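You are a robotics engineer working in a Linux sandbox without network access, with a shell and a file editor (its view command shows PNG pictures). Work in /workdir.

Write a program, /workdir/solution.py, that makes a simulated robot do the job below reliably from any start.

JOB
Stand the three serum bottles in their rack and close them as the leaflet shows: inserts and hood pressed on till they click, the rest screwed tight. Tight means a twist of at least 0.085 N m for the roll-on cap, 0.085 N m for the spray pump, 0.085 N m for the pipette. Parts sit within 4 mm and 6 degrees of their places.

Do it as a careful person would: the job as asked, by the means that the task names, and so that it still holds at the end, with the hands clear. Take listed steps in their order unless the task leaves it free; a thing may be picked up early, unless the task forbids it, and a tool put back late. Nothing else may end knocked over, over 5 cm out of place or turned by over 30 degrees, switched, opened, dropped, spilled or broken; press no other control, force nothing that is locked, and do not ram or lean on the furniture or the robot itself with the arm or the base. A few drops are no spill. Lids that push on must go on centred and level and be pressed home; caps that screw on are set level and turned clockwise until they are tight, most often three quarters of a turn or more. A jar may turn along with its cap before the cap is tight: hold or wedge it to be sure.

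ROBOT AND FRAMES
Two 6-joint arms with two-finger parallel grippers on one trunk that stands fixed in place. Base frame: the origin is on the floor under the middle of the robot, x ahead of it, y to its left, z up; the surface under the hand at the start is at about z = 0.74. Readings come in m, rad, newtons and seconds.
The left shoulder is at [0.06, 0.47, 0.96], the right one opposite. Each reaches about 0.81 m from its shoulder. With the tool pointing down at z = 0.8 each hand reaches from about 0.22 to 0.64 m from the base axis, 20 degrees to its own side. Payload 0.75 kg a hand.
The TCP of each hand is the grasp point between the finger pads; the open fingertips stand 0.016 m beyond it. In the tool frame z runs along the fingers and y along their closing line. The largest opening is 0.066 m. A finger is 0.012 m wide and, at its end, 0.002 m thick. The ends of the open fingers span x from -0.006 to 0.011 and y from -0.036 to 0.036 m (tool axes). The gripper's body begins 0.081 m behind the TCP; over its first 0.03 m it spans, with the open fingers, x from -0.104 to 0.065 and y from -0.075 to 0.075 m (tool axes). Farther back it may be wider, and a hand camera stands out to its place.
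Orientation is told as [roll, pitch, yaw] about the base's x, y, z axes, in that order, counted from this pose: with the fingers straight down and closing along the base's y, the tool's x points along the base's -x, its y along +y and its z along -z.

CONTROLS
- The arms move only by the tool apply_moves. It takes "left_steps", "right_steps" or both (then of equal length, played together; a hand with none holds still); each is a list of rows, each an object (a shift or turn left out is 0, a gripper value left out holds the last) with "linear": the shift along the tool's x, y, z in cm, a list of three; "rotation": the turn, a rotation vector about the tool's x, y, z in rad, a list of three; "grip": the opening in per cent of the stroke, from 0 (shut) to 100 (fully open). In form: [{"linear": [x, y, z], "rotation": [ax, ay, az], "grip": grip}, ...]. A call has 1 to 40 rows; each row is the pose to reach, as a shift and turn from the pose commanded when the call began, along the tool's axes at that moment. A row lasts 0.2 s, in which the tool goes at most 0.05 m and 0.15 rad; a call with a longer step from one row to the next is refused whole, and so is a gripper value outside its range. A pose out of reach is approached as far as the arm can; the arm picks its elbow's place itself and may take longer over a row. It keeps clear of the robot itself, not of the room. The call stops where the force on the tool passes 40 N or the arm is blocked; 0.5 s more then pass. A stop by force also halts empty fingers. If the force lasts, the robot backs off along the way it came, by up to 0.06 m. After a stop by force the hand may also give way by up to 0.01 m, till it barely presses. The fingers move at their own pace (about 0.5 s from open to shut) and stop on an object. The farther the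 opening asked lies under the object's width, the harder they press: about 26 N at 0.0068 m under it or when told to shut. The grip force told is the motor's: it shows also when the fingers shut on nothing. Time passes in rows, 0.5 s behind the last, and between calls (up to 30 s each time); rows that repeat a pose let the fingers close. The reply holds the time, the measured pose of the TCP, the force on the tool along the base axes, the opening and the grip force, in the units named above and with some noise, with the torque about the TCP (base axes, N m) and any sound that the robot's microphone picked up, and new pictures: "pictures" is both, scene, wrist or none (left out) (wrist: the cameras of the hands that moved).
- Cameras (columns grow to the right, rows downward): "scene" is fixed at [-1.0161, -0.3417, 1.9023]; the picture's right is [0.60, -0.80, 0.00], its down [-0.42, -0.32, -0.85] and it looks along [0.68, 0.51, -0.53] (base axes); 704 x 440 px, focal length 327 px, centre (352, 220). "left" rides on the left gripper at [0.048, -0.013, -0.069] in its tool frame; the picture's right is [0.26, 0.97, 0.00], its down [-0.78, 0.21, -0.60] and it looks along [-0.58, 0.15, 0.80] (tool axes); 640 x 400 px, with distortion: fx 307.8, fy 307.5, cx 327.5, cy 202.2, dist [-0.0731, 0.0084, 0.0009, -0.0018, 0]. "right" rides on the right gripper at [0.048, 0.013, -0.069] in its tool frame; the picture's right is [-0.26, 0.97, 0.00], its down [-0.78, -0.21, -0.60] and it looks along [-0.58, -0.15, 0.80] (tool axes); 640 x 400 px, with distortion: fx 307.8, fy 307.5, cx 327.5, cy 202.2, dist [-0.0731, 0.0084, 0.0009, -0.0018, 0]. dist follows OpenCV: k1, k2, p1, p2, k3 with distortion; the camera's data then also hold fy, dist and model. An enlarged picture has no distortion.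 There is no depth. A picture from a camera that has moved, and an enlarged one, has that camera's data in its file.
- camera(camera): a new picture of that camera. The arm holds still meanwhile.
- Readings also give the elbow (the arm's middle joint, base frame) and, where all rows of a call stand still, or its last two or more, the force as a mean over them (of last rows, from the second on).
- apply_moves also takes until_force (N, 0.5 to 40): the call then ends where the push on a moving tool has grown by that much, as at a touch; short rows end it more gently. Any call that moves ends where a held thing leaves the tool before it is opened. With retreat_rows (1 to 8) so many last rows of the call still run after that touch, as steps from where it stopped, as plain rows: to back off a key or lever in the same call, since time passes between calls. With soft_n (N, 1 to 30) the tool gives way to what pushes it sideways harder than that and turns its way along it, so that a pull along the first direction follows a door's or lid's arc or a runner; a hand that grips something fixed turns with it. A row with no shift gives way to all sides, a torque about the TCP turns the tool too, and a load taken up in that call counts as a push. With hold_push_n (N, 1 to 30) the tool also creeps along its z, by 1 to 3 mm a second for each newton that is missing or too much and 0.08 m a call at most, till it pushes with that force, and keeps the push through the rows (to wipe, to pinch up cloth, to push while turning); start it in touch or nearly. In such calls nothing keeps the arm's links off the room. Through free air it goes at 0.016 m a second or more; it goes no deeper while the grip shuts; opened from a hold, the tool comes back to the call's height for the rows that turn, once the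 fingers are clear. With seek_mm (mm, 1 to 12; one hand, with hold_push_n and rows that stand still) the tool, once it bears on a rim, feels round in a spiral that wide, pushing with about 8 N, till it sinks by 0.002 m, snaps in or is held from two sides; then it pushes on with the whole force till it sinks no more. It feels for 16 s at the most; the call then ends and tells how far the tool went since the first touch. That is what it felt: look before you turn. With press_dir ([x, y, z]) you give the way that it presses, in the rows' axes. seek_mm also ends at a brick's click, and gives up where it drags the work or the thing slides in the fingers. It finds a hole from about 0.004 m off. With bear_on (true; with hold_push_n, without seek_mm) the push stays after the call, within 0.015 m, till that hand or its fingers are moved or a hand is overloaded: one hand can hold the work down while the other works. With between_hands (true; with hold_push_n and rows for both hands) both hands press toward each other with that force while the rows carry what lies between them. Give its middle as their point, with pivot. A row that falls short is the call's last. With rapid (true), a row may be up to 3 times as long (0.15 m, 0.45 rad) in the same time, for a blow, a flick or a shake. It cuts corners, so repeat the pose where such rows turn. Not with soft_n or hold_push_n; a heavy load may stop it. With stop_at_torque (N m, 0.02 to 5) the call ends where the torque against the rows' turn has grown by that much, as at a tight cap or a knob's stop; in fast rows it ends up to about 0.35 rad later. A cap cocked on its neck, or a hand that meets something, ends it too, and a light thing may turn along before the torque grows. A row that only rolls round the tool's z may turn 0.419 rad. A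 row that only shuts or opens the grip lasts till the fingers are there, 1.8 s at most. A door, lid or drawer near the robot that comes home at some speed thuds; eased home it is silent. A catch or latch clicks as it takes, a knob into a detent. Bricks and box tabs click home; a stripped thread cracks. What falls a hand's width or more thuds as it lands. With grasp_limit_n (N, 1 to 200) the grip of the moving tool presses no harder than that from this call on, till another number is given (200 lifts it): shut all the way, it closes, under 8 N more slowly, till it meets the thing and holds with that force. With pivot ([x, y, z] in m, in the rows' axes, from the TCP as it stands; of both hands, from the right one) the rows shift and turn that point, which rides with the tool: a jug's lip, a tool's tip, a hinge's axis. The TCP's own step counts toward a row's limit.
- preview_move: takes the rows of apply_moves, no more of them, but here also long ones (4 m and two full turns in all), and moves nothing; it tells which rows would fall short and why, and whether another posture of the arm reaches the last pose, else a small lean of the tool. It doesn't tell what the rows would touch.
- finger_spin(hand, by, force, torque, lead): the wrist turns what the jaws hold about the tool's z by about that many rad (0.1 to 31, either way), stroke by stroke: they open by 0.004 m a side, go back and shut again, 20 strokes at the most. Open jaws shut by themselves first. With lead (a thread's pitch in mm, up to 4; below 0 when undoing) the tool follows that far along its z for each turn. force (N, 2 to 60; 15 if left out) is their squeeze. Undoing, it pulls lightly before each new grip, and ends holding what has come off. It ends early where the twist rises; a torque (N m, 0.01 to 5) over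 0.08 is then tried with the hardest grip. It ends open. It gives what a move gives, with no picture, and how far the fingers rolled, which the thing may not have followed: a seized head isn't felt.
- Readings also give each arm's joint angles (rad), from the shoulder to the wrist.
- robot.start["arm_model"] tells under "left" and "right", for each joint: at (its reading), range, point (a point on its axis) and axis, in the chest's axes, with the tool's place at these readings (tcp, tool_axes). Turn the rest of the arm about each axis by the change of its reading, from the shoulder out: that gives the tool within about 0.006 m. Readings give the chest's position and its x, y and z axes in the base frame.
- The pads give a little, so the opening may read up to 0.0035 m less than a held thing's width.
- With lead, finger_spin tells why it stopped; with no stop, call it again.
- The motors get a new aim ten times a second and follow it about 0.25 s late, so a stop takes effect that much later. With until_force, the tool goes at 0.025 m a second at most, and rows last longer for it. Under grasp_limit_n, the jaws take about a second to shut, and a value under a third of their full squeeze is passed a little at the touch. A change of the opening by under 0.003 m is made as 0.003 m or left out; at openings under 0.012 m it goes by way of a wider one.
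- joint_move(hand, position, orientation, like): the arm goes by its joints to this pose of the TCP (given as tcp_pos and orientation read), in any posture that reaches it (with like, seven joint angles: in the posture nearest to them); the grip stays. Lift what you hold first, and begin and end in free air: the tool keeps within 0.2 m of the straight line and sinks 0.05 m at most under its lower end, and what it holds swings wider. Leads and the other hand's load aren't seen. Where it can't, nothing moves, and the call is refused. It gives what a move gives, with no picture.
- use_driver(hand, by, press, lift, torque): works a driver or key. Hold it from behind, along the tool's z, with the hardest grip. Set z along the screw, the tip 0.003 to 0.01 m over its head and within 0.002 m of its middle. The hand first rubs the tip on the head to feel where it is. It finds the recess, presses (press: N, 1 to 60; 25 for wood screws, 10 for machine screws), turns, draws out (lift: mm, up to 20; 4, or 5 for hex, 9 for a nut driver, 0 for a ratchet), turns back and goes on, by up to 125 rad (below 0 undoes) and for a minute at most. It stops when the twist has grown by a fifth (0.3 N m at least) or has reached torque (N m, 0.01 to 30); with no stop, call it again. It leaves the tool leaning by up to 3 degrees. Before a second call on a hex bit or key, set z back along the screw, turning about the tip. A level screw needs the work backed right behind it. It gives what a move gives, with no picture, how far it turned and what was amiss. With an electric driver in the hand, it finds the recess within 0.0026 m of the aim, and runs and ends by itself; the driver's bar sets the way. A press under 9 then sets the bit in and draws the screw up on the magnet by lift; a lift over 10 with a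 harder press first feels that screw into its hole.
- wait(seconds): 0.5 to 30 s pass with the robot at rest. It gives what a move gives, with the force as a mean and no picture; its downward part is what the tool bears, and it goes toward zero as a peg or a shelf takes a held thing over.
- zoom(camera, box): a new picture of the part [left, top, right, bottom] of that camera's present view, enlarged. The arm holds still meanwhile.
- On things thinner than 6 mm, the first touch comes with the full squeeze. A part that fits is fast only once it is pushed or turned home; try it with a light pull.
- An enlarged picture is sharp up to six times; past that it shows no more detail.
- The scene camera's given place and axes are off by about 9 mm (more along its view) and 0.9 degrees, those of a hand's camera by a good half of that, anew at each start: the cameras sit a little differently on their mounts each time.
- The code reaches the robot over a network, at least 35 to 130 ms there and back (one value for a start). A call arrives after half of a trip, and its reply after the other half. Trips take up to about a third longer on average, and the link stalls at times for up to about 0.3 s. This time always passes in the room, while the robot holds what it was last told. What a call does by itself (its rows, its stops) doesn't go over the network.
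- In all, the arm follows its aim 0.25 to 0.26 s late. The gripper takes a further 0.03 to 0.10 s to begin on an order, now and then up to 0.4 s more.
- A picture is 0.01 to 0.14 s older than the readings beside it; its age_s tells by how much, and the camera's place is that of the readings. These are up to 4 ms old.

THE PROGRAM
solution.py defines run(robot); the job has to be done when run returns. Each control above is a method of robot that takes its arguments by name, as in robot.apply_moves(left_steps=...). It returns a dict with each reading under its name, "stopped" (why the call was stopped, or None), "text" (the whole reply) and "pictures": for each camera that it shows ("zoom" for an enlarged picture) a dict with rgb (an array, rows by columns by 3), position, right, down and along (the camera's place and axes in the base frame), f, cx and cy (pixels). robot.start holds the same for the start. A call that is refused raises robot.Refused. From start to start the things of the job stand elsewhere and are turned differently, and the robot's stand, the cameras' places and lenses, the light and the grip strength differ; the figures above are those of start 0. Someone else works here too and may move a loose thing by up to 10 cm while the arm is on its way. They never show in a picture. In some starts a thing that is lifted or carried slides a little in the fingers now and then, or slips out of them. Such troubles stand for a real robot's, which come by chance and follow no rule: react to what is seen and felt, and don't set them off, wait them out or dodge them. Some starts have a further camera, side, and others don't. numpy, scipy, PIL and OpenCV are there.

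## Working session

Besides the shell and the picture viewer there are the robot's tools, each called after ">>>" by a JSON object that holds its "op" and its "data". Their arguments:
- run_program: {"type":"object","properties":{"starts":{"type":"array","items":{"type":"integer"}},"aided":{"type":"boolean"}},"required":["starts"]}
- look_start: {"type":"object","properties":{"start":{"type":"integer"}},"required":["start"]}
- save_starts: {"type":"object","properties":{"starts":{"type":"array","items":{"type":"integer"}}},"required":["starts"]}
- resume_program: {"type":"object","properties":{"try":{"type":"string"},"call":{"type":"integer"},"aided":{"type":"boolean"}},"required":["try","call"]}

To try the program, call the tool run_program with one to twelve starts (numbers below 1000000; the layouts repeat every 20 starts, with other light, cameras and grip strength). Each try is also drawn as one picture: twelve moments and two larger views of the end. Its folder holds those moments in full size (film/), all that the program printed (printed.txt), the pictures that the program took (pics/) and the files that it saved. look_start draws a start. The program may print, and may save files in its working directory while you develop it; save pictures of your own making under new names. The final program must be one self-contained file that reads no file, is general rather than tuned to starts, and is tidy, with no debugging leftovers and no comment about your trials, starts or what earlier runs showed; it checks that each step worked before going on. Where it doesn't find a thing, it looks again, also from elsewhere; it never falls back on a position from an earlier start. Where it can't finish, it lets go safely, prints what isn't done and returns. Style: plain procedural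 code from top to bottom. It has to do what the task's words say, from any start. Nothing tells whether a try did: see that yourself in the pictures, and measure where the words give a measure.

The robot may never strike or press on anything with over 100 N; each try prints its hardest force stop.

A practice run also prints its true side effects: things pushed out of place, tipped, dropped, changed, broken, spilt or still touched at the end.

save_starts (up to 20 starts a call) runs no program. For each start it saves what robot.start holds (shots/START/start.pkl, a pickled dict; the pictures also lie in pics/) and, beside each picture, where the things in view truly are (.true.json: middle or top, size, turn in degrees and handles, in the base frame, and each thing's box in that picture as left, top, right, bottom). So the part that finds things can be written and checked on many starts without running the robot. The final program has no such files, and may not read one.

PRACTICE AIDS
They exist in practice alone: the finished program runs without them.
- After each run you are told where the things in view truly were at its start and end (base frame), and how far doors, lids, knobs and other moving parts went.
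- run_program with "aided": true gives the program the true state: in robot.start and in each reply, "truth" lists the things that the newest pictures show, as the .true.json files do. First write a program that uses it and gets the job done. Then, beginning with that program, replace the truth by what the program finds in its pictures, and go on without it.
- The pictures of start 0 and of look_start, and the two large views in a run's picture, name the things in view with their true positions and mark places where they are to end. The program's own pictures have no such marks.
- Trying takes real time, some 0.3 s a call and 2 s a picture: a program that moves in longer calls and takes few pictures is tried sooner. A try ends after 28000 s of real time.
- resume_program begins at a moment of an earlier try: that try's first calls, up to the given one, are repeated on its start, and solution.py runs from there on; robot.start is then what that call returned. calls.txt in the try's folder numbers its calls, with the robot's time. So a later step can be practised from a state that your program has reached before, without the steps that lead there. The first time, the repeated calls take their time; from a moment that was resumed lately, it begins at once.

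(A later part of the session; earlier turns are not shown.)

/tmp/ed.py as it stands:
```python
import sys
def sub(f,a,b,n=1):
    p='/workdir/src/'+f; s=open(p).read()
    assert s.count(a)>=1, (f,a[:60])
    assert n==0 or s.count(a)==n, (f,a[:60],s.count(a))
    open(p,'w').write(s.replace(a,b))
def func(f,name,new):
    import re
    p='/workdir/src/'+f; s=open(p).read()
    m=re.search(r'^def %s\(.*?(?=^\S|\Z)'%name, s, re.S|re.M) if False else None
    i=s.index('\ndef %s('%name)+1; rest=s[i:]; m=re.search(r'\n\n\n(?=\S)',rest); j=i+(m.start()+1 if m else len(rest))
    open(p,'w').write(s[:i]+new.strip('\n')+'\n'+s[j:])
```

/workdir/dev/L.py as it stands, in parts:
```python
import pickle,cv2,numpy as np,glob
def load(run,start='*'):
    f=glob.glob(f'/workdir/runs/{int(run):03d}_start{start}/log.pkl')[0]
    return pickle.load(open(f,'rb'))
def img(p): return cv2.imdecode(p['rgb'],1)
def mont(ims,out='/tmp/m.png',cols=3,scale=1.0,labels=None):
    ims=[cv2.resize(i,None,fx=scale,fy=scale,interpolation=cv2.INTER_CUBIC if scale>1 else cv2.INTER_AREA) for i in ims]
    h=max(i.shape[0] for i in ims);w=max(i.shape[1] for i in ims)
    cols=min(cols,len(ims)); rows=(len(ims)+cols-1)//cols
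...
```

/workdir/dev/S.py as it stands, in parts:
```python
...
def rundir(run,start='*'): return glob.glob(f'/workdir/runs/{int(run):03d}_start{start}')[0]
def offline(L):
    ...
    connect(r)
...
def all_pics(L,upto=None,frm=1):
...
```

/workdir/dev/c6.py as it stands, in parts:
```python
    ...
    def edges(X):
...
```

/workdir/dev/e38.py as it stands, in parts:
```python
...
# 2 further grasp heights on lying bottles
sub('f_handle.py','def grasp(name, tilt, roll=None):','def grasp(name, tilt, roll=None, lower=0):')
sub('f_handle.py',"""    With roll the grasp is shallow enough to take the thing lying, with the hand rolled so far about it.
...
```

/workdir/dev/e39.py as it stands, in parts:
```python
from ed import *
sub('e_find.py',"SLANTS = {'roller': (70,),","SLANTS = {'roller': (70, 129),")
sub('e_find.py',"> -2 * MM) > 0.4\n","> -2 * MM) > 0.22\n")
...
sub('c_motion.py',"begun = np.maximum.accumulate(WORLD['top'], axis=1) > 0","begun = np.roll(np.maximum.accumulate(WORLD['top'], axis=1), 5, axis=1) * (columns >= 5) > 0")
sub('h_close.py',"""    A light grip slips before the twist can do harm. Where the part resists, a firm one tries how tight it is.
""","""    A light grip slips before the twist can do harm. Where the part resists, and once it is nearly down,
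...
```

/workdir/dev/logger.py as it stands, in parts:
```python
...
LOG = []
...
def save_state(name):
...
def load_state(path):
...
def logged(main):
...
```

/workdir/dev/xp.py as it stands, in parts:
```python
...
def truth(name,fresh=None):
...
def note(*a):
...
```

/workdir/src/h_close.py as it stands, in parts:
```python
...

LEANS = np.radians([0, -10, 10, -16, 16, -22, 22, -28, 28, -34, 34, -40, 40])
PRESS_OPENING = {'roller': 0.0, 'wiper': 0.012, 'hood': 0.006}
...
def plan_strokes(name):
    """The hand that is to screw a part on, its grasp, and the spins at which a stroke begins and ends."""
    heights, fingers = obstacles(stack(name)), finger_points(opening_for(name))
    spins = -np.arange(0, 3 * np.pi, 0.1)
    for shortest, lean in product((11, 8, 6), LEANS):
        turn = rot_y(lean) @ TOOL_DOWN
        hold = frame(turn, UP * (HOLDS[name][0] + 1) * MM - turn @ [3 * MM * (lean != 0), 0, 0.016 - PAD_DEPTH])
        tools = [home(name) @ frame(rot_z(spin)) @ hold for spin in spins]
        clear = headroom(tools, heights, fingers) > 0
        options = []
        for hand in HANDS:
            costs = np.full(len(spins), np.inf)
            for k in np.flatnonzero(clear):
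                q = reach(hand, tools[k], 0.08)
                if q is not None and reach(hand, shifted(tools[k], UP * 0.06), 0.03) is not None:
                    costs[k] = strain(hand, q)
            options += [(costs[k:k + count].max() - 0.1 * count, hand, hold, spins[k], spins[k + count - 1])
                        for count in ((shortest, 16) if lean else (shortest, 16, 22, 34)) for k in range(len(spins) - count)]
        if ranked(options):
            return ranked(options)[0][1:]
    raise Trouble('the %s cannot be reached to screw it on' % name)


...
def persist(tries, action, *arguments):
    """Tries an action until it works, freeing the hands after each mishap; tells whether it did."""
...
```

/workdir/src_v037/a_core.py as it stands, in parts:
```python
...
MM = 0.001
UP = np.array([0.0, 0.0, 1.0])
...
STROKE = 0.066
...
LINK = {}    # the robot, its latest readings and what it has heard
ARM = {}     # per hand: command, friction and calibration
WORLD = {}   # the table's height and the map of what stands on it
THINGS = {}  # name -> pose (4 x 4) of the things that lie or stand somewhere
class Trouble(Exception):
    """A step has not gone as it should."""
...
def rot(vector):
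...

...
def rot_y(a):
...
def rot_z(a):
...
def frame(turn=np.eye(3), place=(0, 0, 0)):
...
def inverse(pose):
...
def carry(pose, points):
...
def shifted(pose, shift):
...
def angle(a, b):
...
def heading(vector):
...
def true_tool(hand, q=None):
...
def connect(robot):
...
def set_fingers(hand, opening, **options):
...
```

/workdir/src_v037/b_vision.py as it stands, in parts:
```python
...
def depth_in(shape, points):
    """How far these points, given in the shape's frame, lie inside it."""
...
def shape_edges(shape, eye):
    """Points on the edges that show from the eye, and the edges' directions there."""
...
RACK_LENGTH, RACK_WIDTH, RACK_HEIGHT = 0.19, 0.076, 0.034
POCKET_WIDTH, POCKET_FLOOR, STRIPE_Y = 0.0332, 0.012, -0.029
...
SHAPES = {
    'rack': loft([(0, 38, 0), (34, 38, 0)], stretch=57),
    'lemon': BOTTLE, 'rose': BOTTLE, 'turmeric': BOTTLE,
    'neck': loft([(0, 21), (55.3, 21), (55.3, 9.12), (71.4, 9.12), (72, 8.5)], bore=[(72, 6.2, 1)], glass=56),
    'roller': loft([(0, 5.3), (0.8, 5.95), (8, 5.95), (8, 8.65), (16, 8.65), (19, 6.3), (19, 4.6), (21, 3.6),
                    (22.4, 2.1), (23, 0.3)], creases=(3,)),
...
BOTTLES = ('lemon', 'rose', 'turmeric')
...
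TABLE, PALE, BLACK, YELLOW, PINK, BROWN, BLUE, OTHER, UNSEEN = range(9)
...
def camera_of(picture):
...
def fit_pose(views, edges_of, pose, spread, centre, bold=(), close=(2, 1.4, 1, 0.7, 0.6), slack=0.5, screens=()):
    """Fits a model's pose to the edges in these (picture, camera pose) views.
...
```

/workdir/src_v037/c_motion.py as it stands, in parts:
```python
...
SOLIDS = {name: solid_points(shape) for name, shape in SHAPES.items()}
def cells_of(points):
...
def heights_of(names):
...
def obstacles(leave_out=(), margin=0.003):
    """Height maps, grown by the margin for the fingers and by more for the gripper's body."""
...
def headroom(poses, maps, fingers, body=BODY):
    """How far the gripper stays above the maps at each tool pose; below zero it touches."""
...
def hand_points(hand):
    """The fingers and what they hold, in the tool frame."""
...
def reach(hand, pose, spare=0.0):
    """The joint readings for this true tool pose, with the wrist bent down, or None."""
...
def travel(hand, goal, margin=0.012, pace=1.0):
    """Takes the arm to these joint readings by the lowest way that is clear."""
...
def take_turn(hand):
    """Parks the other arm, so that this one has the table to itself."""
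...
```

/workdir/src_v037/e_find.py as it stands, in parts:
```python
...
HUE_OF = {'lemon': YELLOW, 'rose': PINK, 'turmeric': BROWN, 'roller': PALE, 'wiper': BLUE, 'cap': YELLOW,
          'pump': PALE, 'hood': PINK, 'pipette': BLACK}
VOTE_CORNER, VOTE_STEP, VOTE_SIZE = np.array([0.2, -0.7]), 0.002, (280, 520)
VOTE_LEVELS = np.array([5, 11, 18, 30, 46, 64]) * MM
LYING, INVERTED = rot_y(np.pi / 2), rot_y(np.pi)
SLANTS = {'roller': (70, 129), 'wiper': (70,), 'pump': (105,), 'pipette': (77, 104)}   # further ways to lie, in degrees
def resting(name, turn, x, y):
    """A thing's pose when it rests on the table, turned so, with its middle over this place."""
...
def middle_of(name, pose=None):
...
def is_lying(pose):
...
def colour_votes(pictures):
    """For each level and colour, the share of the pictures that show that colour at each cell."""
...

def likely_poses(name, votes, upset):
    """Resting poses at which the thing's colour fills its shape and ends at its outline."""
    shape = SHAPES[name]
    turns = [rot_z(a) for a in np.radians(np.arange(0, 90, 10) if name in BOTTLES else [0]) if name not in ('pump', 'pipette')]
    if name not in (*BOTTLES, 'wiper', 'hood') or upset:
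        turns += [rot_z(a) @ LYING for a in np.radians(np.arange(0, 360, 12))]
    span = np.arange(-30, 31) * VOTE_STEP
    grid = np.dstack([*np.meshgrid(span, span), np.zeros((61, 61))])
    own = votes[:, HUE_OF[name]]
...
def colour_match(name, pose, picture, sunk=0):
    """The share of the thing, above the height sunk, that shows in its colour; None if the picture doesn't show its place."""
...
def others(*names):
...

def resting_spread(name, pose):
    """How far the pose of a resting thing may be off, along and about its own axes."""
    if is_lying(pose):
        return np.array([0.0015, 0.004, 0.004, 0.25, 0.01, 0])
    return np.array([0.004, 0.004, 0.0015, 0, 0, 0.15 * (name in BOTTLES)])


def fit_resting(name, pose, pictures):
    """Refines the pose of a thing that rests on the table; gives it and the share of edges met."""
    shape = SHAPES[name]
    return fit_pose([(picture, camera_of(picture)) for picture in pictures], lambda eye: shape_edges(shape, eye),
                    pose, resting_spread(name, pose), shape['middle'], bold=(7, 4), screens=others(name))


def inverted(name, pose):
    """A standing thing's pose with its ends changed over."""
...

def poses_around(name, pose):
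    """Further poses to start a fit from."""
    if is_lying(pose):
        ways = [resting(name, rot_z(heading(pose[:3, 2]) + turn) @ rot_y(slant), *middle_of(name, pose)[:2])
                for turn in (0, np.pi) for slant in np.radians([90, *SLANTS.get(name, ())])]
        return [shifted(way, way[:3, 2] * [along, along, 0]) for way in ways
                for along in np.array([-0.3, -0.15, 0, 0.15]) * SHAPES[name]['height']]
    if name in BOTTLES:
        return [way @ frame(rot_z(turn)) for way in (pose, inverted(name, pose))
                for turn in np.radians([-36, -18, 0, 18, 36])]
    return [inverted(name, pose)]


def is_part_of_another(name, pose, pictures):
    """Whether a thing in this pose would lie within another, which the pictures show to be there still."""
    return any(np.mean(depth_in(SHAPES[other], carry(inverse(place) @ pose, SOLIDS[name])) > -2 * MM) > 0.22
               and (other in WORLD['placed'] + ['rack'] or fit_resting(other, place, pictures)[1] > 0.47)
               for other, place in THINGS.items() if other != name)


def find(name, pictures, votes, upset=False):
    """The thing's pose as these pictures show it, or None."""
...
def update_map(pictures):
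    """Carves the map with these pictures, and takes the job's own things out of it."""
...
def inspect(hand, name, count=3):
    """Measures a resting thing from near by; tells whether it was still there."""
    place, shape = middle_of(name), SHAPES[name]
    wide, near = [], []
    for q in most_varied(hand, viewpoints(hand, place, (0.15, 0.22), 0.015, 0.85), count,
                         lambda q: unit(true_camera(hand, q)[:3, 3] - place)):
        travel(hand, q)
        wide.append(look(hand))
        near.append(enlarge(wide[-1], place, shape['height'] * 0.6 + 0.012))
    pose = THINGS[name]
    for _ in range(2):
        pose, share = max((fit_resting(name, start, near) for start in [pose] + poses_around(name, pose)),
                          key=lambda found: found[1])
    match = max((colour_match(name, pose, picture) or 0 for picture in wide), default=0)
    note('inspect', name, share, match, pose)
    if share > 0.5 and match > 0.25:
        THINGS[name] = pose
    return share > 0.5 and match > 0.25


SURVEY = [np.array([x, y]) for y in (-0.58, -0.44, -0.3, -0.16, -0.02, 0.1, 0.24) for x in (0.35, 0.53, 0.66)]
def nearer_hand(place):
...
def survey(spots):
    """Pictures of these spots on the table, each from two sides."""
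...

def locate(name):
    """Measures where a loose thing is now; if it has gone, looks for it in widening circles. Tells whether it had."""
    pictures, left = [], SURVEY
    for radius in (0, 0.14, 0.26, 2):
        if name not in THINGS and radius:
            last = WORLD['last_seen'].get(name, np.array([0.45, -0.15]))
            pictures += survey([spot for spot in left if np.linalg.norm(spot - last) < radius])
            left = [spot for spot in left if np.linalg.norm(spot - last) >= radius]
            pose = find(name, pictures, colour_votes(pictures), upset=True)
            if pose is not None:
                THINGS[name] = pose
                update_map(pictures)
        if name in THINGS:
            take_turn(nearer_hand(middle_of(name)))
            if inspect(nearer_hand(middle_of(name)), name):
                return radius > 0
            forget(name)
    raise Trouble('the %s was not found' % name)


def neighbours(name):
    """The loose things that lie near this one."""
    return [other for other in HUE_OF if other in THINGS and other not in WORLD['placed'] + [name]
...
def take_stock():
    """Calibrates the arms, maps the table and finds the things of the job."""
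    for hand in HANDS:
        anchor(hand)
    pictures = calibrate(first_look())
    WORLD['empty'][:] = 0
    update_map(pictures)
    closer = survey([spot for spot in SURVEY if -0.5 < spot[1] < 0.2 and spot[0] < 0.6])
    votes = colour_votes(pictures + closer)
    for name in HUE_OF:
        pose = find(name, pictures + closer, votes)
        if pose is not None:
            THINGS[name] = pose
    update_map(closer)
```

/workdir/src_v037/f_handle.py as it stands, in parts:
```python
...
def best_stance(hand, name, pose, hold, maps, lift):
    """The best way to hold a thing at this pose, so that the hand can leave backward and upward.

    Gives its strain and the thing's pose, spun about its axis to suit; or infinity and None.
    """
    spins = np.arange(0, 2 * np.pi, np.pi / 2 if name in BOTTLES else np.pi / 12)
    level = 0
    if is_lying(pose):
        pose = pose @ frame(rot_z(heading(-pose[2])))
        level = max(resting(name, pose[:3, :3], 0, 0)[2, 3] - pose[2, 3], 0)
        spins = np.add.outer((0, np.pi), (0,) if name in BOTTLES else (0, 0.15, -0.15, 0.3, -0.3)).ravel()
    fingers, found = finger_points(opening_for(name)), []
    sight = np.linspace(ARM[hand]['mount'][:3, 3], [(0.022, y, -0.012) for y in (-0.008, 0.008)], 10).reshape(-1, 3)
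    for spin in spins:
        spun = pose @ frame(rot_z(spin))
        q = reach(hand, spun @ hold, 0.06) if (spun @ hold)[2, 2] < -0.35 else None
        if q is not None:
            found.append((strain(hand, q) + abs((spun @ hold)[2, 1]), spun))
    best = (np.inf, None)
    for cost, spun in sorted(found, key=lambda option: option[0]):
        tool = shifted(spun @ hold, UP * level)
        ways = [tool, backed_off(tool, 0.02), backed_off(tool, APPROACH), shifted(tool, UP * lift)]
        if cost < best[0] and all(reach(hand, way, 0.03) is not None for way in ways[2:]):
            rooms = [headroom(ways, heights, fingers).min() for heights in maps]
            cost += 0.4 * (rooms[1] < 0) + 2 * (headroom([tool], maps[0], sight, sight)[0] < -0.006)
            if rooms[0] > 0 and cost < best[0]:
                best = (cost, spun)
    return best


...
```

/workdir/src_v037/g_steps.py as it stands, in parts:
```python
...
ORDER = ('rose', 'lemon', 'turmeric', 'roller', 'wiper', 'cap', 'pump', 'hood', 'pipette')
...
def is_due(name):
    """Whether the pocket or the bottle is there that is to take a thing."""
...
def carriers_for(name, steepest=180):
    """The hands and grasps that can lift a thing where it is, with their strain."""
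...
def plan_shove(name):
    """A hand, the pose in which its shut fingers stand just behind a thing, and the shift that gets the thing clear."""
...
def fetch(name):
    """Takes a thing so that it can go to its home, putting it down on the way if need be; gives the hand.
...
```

```bash
cd /workdir/dev; cat > e1_.py <<'EOF'
from ed import *
sub('h_close.py',"-34, 34, -40, 40])","-34, 34, -40, 40, -46, 46, -52, 52])")
sub('h_close.py',"in product((11, 8, 6), LEANS):","in sorted(product((11, 8, 6), LEANS), key=lambda kind: abs(kind[1]) - 0.1 * kind[0]):")
func('e_find.py','likely_poses','''
def ways_to_rest(name, mishap):
    """The poses, over the base's origin, in which to look for a thing: as laid out, as fallen, or as propped on another."""
    if mishap == PROPPED:
        slants = [(55, 0), (90, 0.01), (125, 0), (90, RACK_HEIGHT), (0, RACK_HEIGHT), (0, POCKET_FLOOR), (35, 0.022)]
    else:
        slants = [(0, 0)] * (name not in ('pump', 'pipette'))
        slants += [(90, 0)] * (mishap == FALLEN or name not in (*BOTTLES, 'wiper', 'hood'))
    return [shifted(resting(name, rot_z(np.radians(turn)) @ rot_y(np.radians(slant)), 0, 0), UP * height)
            for slant, height in slants
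            for turn in (range(0, 360, 12) if slant else range(0, 90, 10) if name in BOTTLES else [0])]


def likely_poses(name, votes, mishap):
    """Resting poses at which the thing's colour fills its shape and ends at its outline."""
    shape = SHAPES[name]
    span = np.arange(-30, 31) * VOTE_STEP
    grid = np.dstack([*np.meshgrid(span, span), np.zeros((61, 61))])
    own = votes[:, HUE_OF[name]]
    filled = own + np.minimum(votes[:, PALE], 2 * own) if name in BOTTLES else own
    covered = np.clip(1 - 3 * votes[:, TABLE], 0, 1) * (mishap != PROPPED)
    found = []
    for rest in ways_to_rest(name, mishap):
        points = carry(inverse(rest), grid + UP * (WORLD['table'] + VOTE_LEVELS)[:, None, None, None])
        depth = np.where(points[..., 2] < shape['glass'], -1, depth_in(shape, points))
        inside, around = depth > 0, (depth < -3 * MM) & (depth > -9 * MM)
        if not inside.any():
            continue
        score = sum(cv2.filter2D(full, -1, (a / inside.sum() - 0.5 * b / around.sum()).astype(np.float32))
                    - cv2.filter2D(solid, -1, (0.7 * b / around.sum()).astype(np.float32))
                    for full, solid, a, b in zip(filled, covered, inside, around) if b.any())
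        for _ in range(3):
            row, column = np.unravel_index(score.argmax(), score.shape)
            found.append((score[row, column], shifted(rest, np.r_[VOTE_CORNER + np.array([column, row]) * VOTE_STEP, 0])))
            score[max(row - 12, 0):row + 13, max(column - 12, 0):column + 13] = -1
    distinct = []
    for score, pose in sorted(found, key=lambda option: -option[0]):
        if score > 0.15 and all(np.linalg.norm(middle_of(name, pose) - middle_of(name, other)) > 0.015
                                or angle(pose[:3, 2], other[:3, 2]) > 0.9 for _, other in distinct):
            distinct.append((score, pose))
    return [(score, pose) for score, pose in distinct[:16 if mishap == PROPPED else 8] if score > distinct[0][0] - 0.25]
''')
sub('e_find.py',"LYING, INVERTED =","LAID_OUT, FALLEN, PROPPED = range(3)\nLYING, INVERTED =")
func('e_find.py','resting_spread','''
def resting_spread(name, pose):
    """How far the pose of a resting thing may be off, along and about its own axes."""
    x, y, z = np.abs(pose[2, :3])
    turns = [0.01 + 0.24 * x, 0.01 + 0.24 * y, 0.3 * x * y] if is_lying(pose) else [0, 0, 0.15]
    return np.r_[0.004 - 0.0025 * np.square([x, y, z]), turns] * [1, 1, 1, 1, 1, name in BOTTLES]
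''')
func('e_find.py','fit_resting','''
def fit_resting(name, pose, pictures, propped=False):
    """Refines the pose of a resting thing; gives it and the share of edges met."""
    shape = SHAPES[name]
    spread = [0.007, 0.007, 0.007, 0.25, 0.25, 0.3 * (name in BOTTLES)] if propped else resting_spread(name, pose)
    return fit_pose([(picture, camera_of(picture)) for picture in pictures], lambda eye: shape_edges(shape, eye),
                    pose, spread, shape['middle'], bold=(10, 7, 4) if propped else (7, 4), screens=others(name))
''')
func('e_find.py','poses_around','''
def poses_around(name, pose):
    """Further poses to start a fit from; a bottle may also lie on one of its long edges."""
    if is_lying(pose):
        ways = [resting(name, rot_z(heading(pose[:3, 2]) + turn) @ rot_y(slant) @ rot_z(roll), *middle_of(name, pose)[:2])
                for turn in (0, np.pi) for slant in np.radians([90, *SLANTS.get(name, ())])
                for roll in np.radians([0, 45] if name in BOTTLES else [0])]
        return [shifted(way, way[:3, 2] * [along, along, 0]) for way in ways
                for along in np.array([-0.3, -0.15, 0, 0.15]) * SHAPES[name]['height']]
    if name in BOTTLES:
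        return [way @ frame(rot_z(turn)) for way in (pose, inverted(name, pose))
                for turn in np.radians([-36, -18, 0, 18, 36])]
    return [inverted(name, pose)]


def poses_near(name, pose):
    """Further poses to start the fit of a propped thing from."""
    middle = SHAPES[name]['middle']
    turns = [rot_y(tip) @ rot_z(roll) for tip in (0, 0.4, -0.4, np.pi) for roll in np.radians([0, 45] if name in BOTTLES else [0])]
    return [pose @ frame(turn, middle - turn @ middle) for turn in turns]
''')
func('e_find.py','is_part_of_another','''
def is_part_of_another(name, pose, pictures):
    """Whether a thing in this pose would lie within another, which the pictures show to be there still."""
    return any(np.mean(depth_in(SHAPES[other], carry(inverse(place) @ pose, SOLIDS[name])) > -2 * MM)
               > (0.5 if other == 'rack' and name in BOTTLES else 0.22)
               and (other in WORLD['placed'] + ['rack'] or fit_resting(other, place, pictures)[1] > 0.47)
               for other, place in THINGS.items() if other != name)
''')
func('e_find.py','find','''
def find(name, pictures, votes, mishap):
    """The thing's pose as these pictures show it, or None."""
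    candidates, propped = [], mishap == PROPPED
    for score, pose in likely_poses(name, votes, mishap):
        merits = [(colour_match(name, pose, picture) or 0) / np.linalg.norm(camera_of(picture)[:3, 3] - pose[:3, 3])
                  for picture in pictures]
        chosen = [pictures[k] for k in np.argsort(merits)[::-1][:5] if merits[k] > 0]
        if len(chosen) > 1 and not is_part_of_another(name, pose, chosen):
            candidates.append((score, pose, chosen))
    best = (0, None)
    for thorough in (False, True):
        for score, rough, chosen in candidates[:5 if thorough else None]:
            for start in (poses_near if propped else poses_around)(name, rough) if thorough else [rough]:
                pose, share = fit_resting(name, start, chosen, propped)
                if share > 0.52 and score / 2 + share > best[0] and not is_part_of_another(name, pose, chosen):
                    best = (score / 2 + share, pose)
        if best[0] > 0.9 + 0.25 * propped:
            break
    note('find', name, mishap, best[0], best[1], truth(name))
    return best[1] if best[0] > 0.74 else None
''')
sub('e_find.py',"""                          key=lambda found: found[1])
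    match = max(""","""                          key=lambda found: found[1])
    if share < 0.7:
        propped, better = max((fit_resting(name, start, near, True) for start in poses_near(name, pose) + [THINGS[name]]),
                              key=lambda found: found[1])
        note('propped', name, share, better, propped)
        if better > max(share + 0.12, 0.62):
            pose, share = propped, better
    match = max(""")
sub('e_find.py',"""    for radius in (0, 0.14, 0.26, 2):""","""    for radius, mishap in ((0, None), (0.14, FALLEN), (0.26, FALLEN), (2, FALLEN), (2, PROPPED)):""")
sub('e_find.py',"colour_votes(pictures), upset=True)","colour_votes(pictures), mishap)")
sub('e_find.py',"pose = find(name, pictures + closer, votes)","pose = find(name, pictures + closer, votes, LAID_OUT)")
sub('f_handle.py',"""        pose = pose @ frame(rot_z(heading(-pose[2])))
""","""        roll = heading(-pose[2])
        pose = pose @ frame(rot_z(np.round(roll / (np.pi / 2)) * np.pi / 2 if name in BOTTLES else roll))
""")
EOF
python3 e1_.py; rm e1_.py; cat > q1.py <<'EOF'
from S import *
import time
LINK['loud']=True
L=load(37,97); offline(L); LINK['loud']=True; load_state(glob.glob(rundir(37,97)+'/st_turmeric_265*')[0])
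P=all_pics(L,365,266); print([p['i'] for p in P])
for n in (4,10,len(P)):
  for m in (FALLEN,PROPPED):
    t=time.time(); pose=find('turmeric',P[:n],colour_votes(P[:n]),m); print(n,m,time.time()-t,pose is not None and (middle_of('turmeric',pose)*1000,pose[2,:3]))
pose=find('turmeric',P,colour_votes(P),FALLEN); THINGS['turmeric']=pose
print(len(carriers_for('turmeric'))); h,s,sh=plan_shove('turmeric'); print(h,s[:3,3]*1000,s[:3,2],sh*1000,pose[:3,2])
EOF
python3 q1.py
```

```text
[267, 269, 271, 273, 275, 278, 280, 283, 285, 288, 290, 292, 294, 296, 298, 301, 303, 305, 307, 310, 312, 315, 317, 320, 322, 325, 327, 330, 332, 335, 339, 341, 343, 346, 348, 351, 353, 355, 357, 360, 362]
#-1 find turmeric 1 0 None tur@[288,-104,761] y23 t91
4 1 6.013288497924805 False
#-1 find turmeric 2 0 None tur@[288,-104,761] y23 t91
4 2 10.906095743179321 False
#-1 find turmeric 1 1.00 [298.2,-139.7,762.8] tur@[288,-104,761] y23 t91
10 1 8.264946937561035 (array([ 283.5 , -106.88,  761.12]), array([-0.66,  0.75, -0.05]))
#-1 find turmeric 2 0 None tur@[288,-104,761] y23 t91
10 2 12.39730191230774 False
#-1 find turmeric 1 0 None tur@[288,-104,761] y23 t91
41 1 11.173963069915771 False
#-1 find turmeric 2 0 None tur@[288,-104,761] y23 t91
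41 2 14.409173488616943 False
#-1 find turmeric 1 0 None tur@[288,-104,761] y23 t91Traceback (most recent call last):
  File "/workdir/dev/q1.py", line 10, in <module>
    print(len(carriers_for('turmeric'))); h,s,sh=plan_shove('turmeric'); print(h,s[:3,3]*1000,s[:3,2],sh*1000,pose[:3,2])
              ~~~~~~~~~~~~^^^^^^^^^^^^
  File "/workdir/src/g_steps.py", line 156, in carriers_for
    return ranked((mark + best_stance(hand, name, THINGS[name], hold, maps, 0.03)[0], hand, hold)
                  for hand in HANDS for mark, hold in grasps(name, THINGS[name], steepest))
  File "/workdir/src/g_steps.py", line 139, in ranked
    return sorted((option for option in options if option[0] < np.inf), key=lambda option: option[0])
  File "/workdir/src/g_steps.py", line 139, in <genexpr>
    return sorted((option for option in options if option[0] < np.inf), key=lambda option: option[0])
                                        ^^^^^^^
  File "/workdir/src/g_steps.py", line 157, in <genexpr>
    for hand in HANDS for mark, hold in grasps(name, THINGS[name], steepest))
                                        ~~~~~~^^^^^^^^^^^^^^^^^^^^^^^^^^^^^^
  File "/workdir/src/f_handle.py", line 71, in grasps
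    if is_lying(pose):
       ~~~~~~~~^^^^^^
  File "/workdir/src/e_find.py", line 25, in is_lying
    return abs(pose[2, 2]) < 0.7
               ~~~~^^^^^^
TypeError: 'NoneType' object is not subscriptable
```

```bash
cd /workdir/dev; cat > q1.py <<'EOF'
from S import *
import time
L=load(37,97); offline(L); LINK['loud']=True; load_state(glob.glob(rundir(37,97)+'/st_turmeric_265*')[0])
P=all_pics(L,365,266)
for n in (10,len(P)):
  V=colour_votes(P[:n]); r,c=((np.array([0.284,-0.107])-VOTE_CORNER)/VOTE_STEP).astype(int)[::-1]; print(V[:3,:,r,c])
  for m in (FALLEN,PROPPED):
    for s,p in likely_poses('turmeric',V,m)[:6]:
        merits=[(colour_match('turmeric', p, q) or 0) for q in P[:n]]
        print(n,m,round(s,2),middle_of('turmeric',p)*1000,p[2,:3],[(q['i'],round(x,2)) for q,x in zip(P,merits) if x>0][:6])
T=resting('turmeric',rot_z(np.radians(113))@LYING,0.284,-0.107)
print([(q['i'],colour_match('turmeric',T,q)) for q in P if colour_match('turmeric',T,q) is not None])
EOF
python3 q1.py
```

```text
[[0.   0.   0.   0.   0.   1.   0.   0.  ]
 [0.   0.67 0.   0.   0.   0.33 0.   0.  ]
 [0.   0.67 0.   0.   0.   0.33 0.   0.  ]]
10 1 0.49 [ 292.   -126.    757.25] [-1.  0.  0.] [(273, np.float64(0.95)), (280, np.float64(0.69)), (288, np.float64(0.7))]
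10 1 0.47 [278.   -94.   757.25] [-1.  0.  0.] [(280, np.float64(0.84)), (288, np.float64(0.86))]
10 1 0.4 [ 504.   -330.    757.25] [-1.  0.  0.] [(267, np.float64(0.77)), (269, np.float64(0.93)), (275, np.float64(0.71)), (278, np.float64(0.64))]
10 1 0.4 [ 300.   -122.    757.25] [-1.  0.  0.] [(273, np.float64(0.67)), (280, np.float64(0.55)), (288, np.float64(0.61))]
10 1 0.39 [ 398.   -332.    757.25] [-1.  0.  0.] [(267, np.float64(0.58)), (269, np.float64(0.92)), (275, np.float64(0.6)), (278, np.float64(0.99))]
10 1 0.38 [ 278.   -118.    757.25] [-1.  0.  0.] [(280, np.float64(0.81)), (288, np.float64(0.82))]
10 2 0.66 [ 302.   -128.    774.17] [-0.82  0.    0.57] [(273, np.float64(0.54)), (280, np.float64(0.93)), (288, np.float64(0.83))]
10 2 0.65 [ 502.   -348.    811.25] [0. 0. 1.] [(267, np.float64(0.49)), (269, np.float64(0.84)), (278, np.float64(0.74))]
10 2 0.64 [ 290.   -124.    769.01] [-0.82  0.   -0.57] [(273, np.float64(0.79)), (280, np.float64(0.88)), (288, np.float64(0.88))]
10 2 0.61 [ 416.   -344.    801.08] [-0.57  0.    0.82] [(267, np.float64(0.98)), (269, np.float64(0.98)), (275, np.float64(0.69)), (278, np.float64(0.8))]
10 2 0.61 [ 490.   -346.    791.25] [-1.  0.  0.] [(267, np.float64(0.99)), (269, np.float64(1.0)), (275, np.float64(0.95)), (278, np.float64(0.99))]
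10 2 0.61 [ 500.   -338.    774.17] [-0.82  0.    0.57] [(267, np.float64(1.0)), (269, np.float64(0.94)), (275, np.float64(0.91)), (278, np.float64(0.85))]
[[0.   0.   0.29 0.   0.   0.71 0.   0.  ]
 [0.   0.75 0.   0.   0.   0.25 0.   0.  ]
 [0.   0.75 0.   0.   0.   0.25 0.   0.  ]]
41 1 0.62 [518.   154.   757.25] [-1.  0.  0.] [(288, np.float64(0.81)), (343, np.float64(0.65)), (346, np.float64(0.72)), (353, np.float64(0.65)), (355, np.float64(0.62)), (357, np.float64(0.71))]
41 1 0.62 [526.   170.   757.25] [-1.  0.  0.] [(288, np.float64(0.7)), (343, np.float64(0.59)), (346, np.float64(0.67)), (355, np.float64(0.56)), (357, np.float64(0.61)), (360, np.float64(0.71))]
41 1 0.56 [520.   160.   777.25] [0. 0. 1.] [(288, np.float64(0.43)), (343, np.float64(0.57)), (346, np.float64(0.53)), (355, np.float64(0.41)), (357, np.float64(0.74)), (360, np.float64(0.44))]
41 1 0.56 [512.   160.   757.25] [-1.  0.  0.] [(288, np.float64(0.51)), (343, np.float64(0.62)), (346, np.float64(0.65)), (353, np.float64(0.59)), (355, np.float64(0.88)), (357, np.float64(0.77))]
41 1 0.54 [528.   160.   757.25] [-1.  0.  0.] [(288, np.float64(0.55)), (343, np.float64(0.6)), (346, np.float64(0.64)), (355, np.float64(0.69)), (357, np.float64(0.65)), (360, np.float64(0.58))]
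41 1 0.51 [516.   168.   757.25] [-1.  0.  0.] [(288, np.float64(0.59)), (343, np.float64(0.58)), (346, np.float64(0.62)), (353, np.float64(0.62)), (355, np.float64(0.57)), (357, np.float64(0.62))]
41 2 0.67 [ 438.   -232.    791.25] [-1.  0.  0.] [(307, np.float64(0.04)), (351, np.float64(0.83)), (360, np.float64(0.99)), (362, np.float64(0.99))]
41 2 0.67 [676.   296.   774.17] [-0.82  0.    0.57] [(335, np.float64(0.56)), (346, np.float64(0.83)), (348, np.float64(0.88)), (355, np.float64(1.0)), (357, np.float64(1.0)), (362, np.float64(0.74))]
41 2 0.66 [706.   302.   811.25] [0. 0. 1.] [(335, np.float64(0.73)), (346, np.float64(0.72)), (348, np.float64(0.78)), (355, np.float64(0.9)), (357, np.float64(1.0)), (362, np.float64(0.96))]
41 2 0.66 [718.   310.   774.17] [-0.82  0.    0.57] [(335, np.float64(0.22)), (346, np.float64(1.0)), (348, np.float64(0.75)), (355, np.float64(1.0)), (357, np.float64(1.0))]
41 2 0.66 [ 302.   -122.    774.17] [-0.82  0.    0.57] [(273, np.float64(0.57)), (280, np.float64(0.9)), (288, np.float64(0.86)), (343, np.float64(0.93)), (360, np.float64(0.67)), (362, np.float64(0.8))]
41 2 0.66 [ 450.   -220.    791.25] [-1.  0.  0.] [(307, np.float64(0.03)), (351, np.float64(0.81)), (360, np.float64(0.97)), (362, np.float64(0.93))]
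[(280, np.float64(0.9402985074626866)), (288, np.float64(0.997867803837953)), (327, np.float64(0.8186274509803921)), (343, np.float64(0.6844349680170576)), (360, np.float64(0.7889125799573561)), (362, np.float64(0.7611940298507462))]
```

```bash
cd /workdir/dev; cat > e1_.py <<'EOF'
from ed import *
sub('e_find.py',"""    own = votes[:, HUE_OF[name]]
""","""    own = votes[:, HUE_OF[name]]
    if name in WORLD['last_seen']:   # what was on the map before it went missing is something else
        cells = VOTE_CORNER + np.dstack(np.meshgrid(*map(np.arange, VOTE_SIZE))) * VOTE_STEP
        known = np.maximum(WORLD['heights'], heights_of(THINGS))[cells_of(cells)]
        own = own * np.where(known > VOTE_LEVELS[:, None, None] - 0.003, 0.4, 1).astype(np.float32)
""")
sub('e_find.py',"""        if score > 0.15 and all(np.linalg.norm(middle_of(name, pose) - middle_of(name, other)) > 0.015
                                or angle(pose[:3, 2], other[:3, 2]) > 0.9 for _, other in distinct):
            distinct.append((score, pose))
    return [(score, pose) for score, pose in distinct[:16 if mishap == PROPPED else 8] if score > distinct[0][0] - 0.25]
""","""        apart = np.array([(np.linalg.norm(middle_of(name, pose) - middle_of(name, other)), angle(pose[:3, 2], other[:3, 2]))
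                          for _, other in distinct]).reshape(-1, 2)
        if score > 0.15 and not np.any((apart[:, 0] < 0.015) & (apart[:, 1] < 0.9)) and np.sum(apart[:, 0] < 0.04) < 4:
            distinct.append((score, pose))
    return [(score, pose) for score, pose in distinct[:12] if score > distinct[0][0] - 0.25]
""")
func('e_find.py','locate','''
def locate(name):
    """Measures where a loose thing is now; if it has gone, looks for it in widening circles. Tells whether it had."""
    pictures, left = [], None
    for radius, mishap in ((0, None), (0.12, FALLEN), (0.24, FALLEN), (0.24, PROPPED), (2, FALLEN), (2, PROPPED)):
        if name not in THINGS and radius:
            last = WORLD['last_seen'].get(name, np.array([0.45, -0.15]))
            left = [last, last] + SURVEY if left is None else left
            pictures += survey([spot for spot in left if np.linalg.norm(spot - last) < radius])
            left = [spot for spot in left if np.linalg.norm(spot - last) >= radius]
            pose = find(name, pictures, colour_votes(pictures), mishap)
            if pose is not None:
                THINGS[name] = pose
        if name in THINGS:
            take_turn(nearer_hand(middle_of(name)))
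            if inspect(nearer_hand(middle_of(name)), name):
                if pictures:
                    update_map(pictures)
                return radius > 0
            del THINGS[name]
    raise Trouble('the %s was not found' % name)
''')
EOF
python3 e1_.py; rm e1_.py; grep -n "forget(" ../src/*.py; sed -n '/^def inspect/,/^SURVEY/p' ../src/e_find.py
```

```text
../src/e_find.py:225:def forget(name):
../src/f_handle.py:207:    forget(name)
../src/g_steps.py:321:            forget('neck')
def inspect(hand, name, count=3):
    """Measures a resting thing from near by; tells whether it was still there."""
    place, shape = middle_of(name), SHAPES[name]
    wide, near = [], []
    for q in most_varied(hand, viewpoints(hand, place, (0.15, 0.22), 0.015, 0.85), count,
                         lambda q: unit(true_camera(hand, q)[:3, 3] - place)):
        travel(hand, q)
        wide.append(look(hand))
        near.append(enlarge(wide[-1], place, shape['height'] * 0.6 + 0.012))
    pose = THINGS[name]
    for _ in range(2):
        pose, share = max((fit_resting(name, start, near) for start in [pose] + poses_around(name, pose)),
                          key=lambda found: found[1])
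    if share < 0.7:
        propped, better = max((fit_resting(name, start, near, True) for start in poses_near(name, pose) + [THINGS[name]]),
                              key=lambda found: found[1])
        note('propped', name, share, better, propped)
        if better > max(share + 0.12, 0.62):
            pose, share = propped, better
    match = max((colour_match(name, pose, picture) or 0 for picture in wide), default=0)
    note('inspect', name, share, match, pose)
    if share > 0.5 and match > 0.25:
        THINGS[name] = pose
    return share > 0.5 and match > 0.25


SURVEY = [np.array([x, y]) for y in (-0.58, -0.44, -0.3, -0.16, -0.02, 0.1, 0.24) for x in (0.35, 0.53, 0.66)]
```

```bash
cd /workdir/dev; cat > e1_.py <<'EOF'
from ed import *
func('e_find.py','locate','''
def locate(name):
    """Measures where a loose thing is now; if it has gone, looks for it in widening circles. Tells whether it had."""
    if name in THINGS:
        WORLD['last_seen'][name] = middle_of(name)[:2]
    last = WORLD['last_seen'].get(name, np.array([0.45, -0.15]))
    pictures, left = [], [last, last] + SURVEY
    for radius, mishap in ((0, None), (0.12, FALLEN), (0.24, FALLEN), (0.24, PROPPED), (2, FALLEN), (2, PROPPED)):
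        if radius:
            pictures += survey([spot for spot in left if np.linalg.norm(spot - last) < radius])
            left = [spot for spot in left if np.linalg.norm(spot - last) >= radius]
            pose = find(name, pictures, colour_votes(pictures), mishap)
            if pose is not None:
                THINGS[name] = pose
        if name in THINGS:
            take_turn(nearer_hand(middle_of(name)))
            if inspect(nearer_hand(middle_of(name)), name):
                if radius:
                    update_map(pictures)
                return radius > 0
            del THINGS[name]
    raise Trouble('the %s was not found' % name)
''')
EOF
python3 e1_.py; rm e1_.py; cat > q1.py <<'EOF'
from S import *
import time
L=load(37,97); offline(L); LINK['loud']=True; load_state(glob.glob(rundir(37,97)+'/st_turmeric_265*')[0])
P=all_pics(L,365,266)
for n in (10,len(P)):
  for m in (FALLEN,PROPPED):
    t=time.time(); pose=find('turmeric',P[:n],colour_votes(P[:n]),m); print(n,m,time.time()-t,pose is not None and (middle_of('turmeric',pose)*1000,pose[2,:3]))
pose=find('turmeric',P,colour_votes(P),FALLEN); THINGS['turmeric']=pose
print(len(carriers_for('turmeric'))); h,s,sh=plan_shove('turmeric'); print(h,s[:3,3]*1000,s[:3,2],sh*1000,pose[:3,2])
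EOF
python3 q1.py
cat > drop.py <<'EOF'
_do_step = do_step
DONE = set()
def do_step(name):
    note('STEP', name); save_state('st_' + name + '_%d' % (len(LOG) - 1))
    rng = np.random.default_rng(int(abs(WORLD['rack'][0, 3]) * 1e6) + len(DONE))
    if name not in DONE and name in DROPS:
        hand = fetch(name); DONE.add(name); arm = ARM[hand]
        now = true_tool(hand) @ arm['grip']
        for _ in range(300):
            if rng.uniform() < OVER: place = carry(WORLD['rack'], [rng.uniform(-0.1, 0.1), rng.uniform(-0.055, 0.055), 0])
            else: place = middle_of(name, now) + rng.normal(size=3) * 0.05
            pose = frame(rot(rng.normal(size=3) * [0.25, 0.25, 0.5]) @ now[:3, :3], np.r_[place[:2], WORLD['table'] + rng.uniform(0.07, 0.11)])
            tool = pose @ inverse(arm['grip']); q = reach(hand, tool, 0.05)
            if q is not None and place[0] > 0.33 and place[1] < 0.05 and headroom([tool], obstacles(margin=0.004), hand_points(hand))[0] > 0.004: break
        travel(hand, q); arm['held'] = None; WORLD['last_seen'][name] = true_tool(hand)[:2, 3]
        set_fingers(hand, STROKE); set_fingers(hand, STROKE); note('DROPPED', name, truth(name, hand))
        raise Trouble('the %s has slipped (test)' % name)
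    _do_step(name)
def run(robot):
    connect(robot); persist(3, take_stock); persist(3, make_way)
    for name in ORDER[:LAST]:
        if is_due(name) and not persist(4, do_step, name): print('FAILED', name); persist(2, free_hands)
    persist(3, withdraw)
run = logged(run)
EOF
echo "DROPS, OVER, LAST = BOTTLES, 0.75, 3" > dropcfg.py; cd ..; python3 build.py logger.py xp.py drop.py dropcfg.py
```

```text
#-1 find turmeric 1 0.92 [298.0,-139.6,762.6] tur@[288,-104,761] y23 t91
10 1 6.766685724258423 (array([ 283.37, -106.78,  760.85]), array([-0.67,  0.74, -0.05]))
#-1 find turmeric 2 1.06 [298.3,-139.7,762.9] tur@[288,-104,761] y23 t91
10 2 10.98067331314087 (array([ 283.59, -106.92,  761.19]), array([-0.66,  0.75, -0.05]))
#-1 find turmeric 1 0.82 [275.2,-89.0,759.4] tur@[288,-104,761] y23 t91
41 1 12.739336490631104 (array([ 289.5 , -121.98,  760.92]), array([-0.75,  0.66,  0.04]))
#-1 find turmeric 2 0.92 [295.8,-140.8,761.9] tur@[288,-104,761] y23 t91
41 2 14.577822923660278 (array([ 282.32, -107.45,  760.81]), array([-0.85, -0.52, -0.03]))
#-1 find turmeric 1 0.77 [272.9,-90.8,757.3] tur@[288,-104,761] y23 t91
2
right [269.02 -60.09 764.25] [ 0.  0. -1.] [ 17.1  -46.98   0.  ] [ 0.46 -0.89  0.09]
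```

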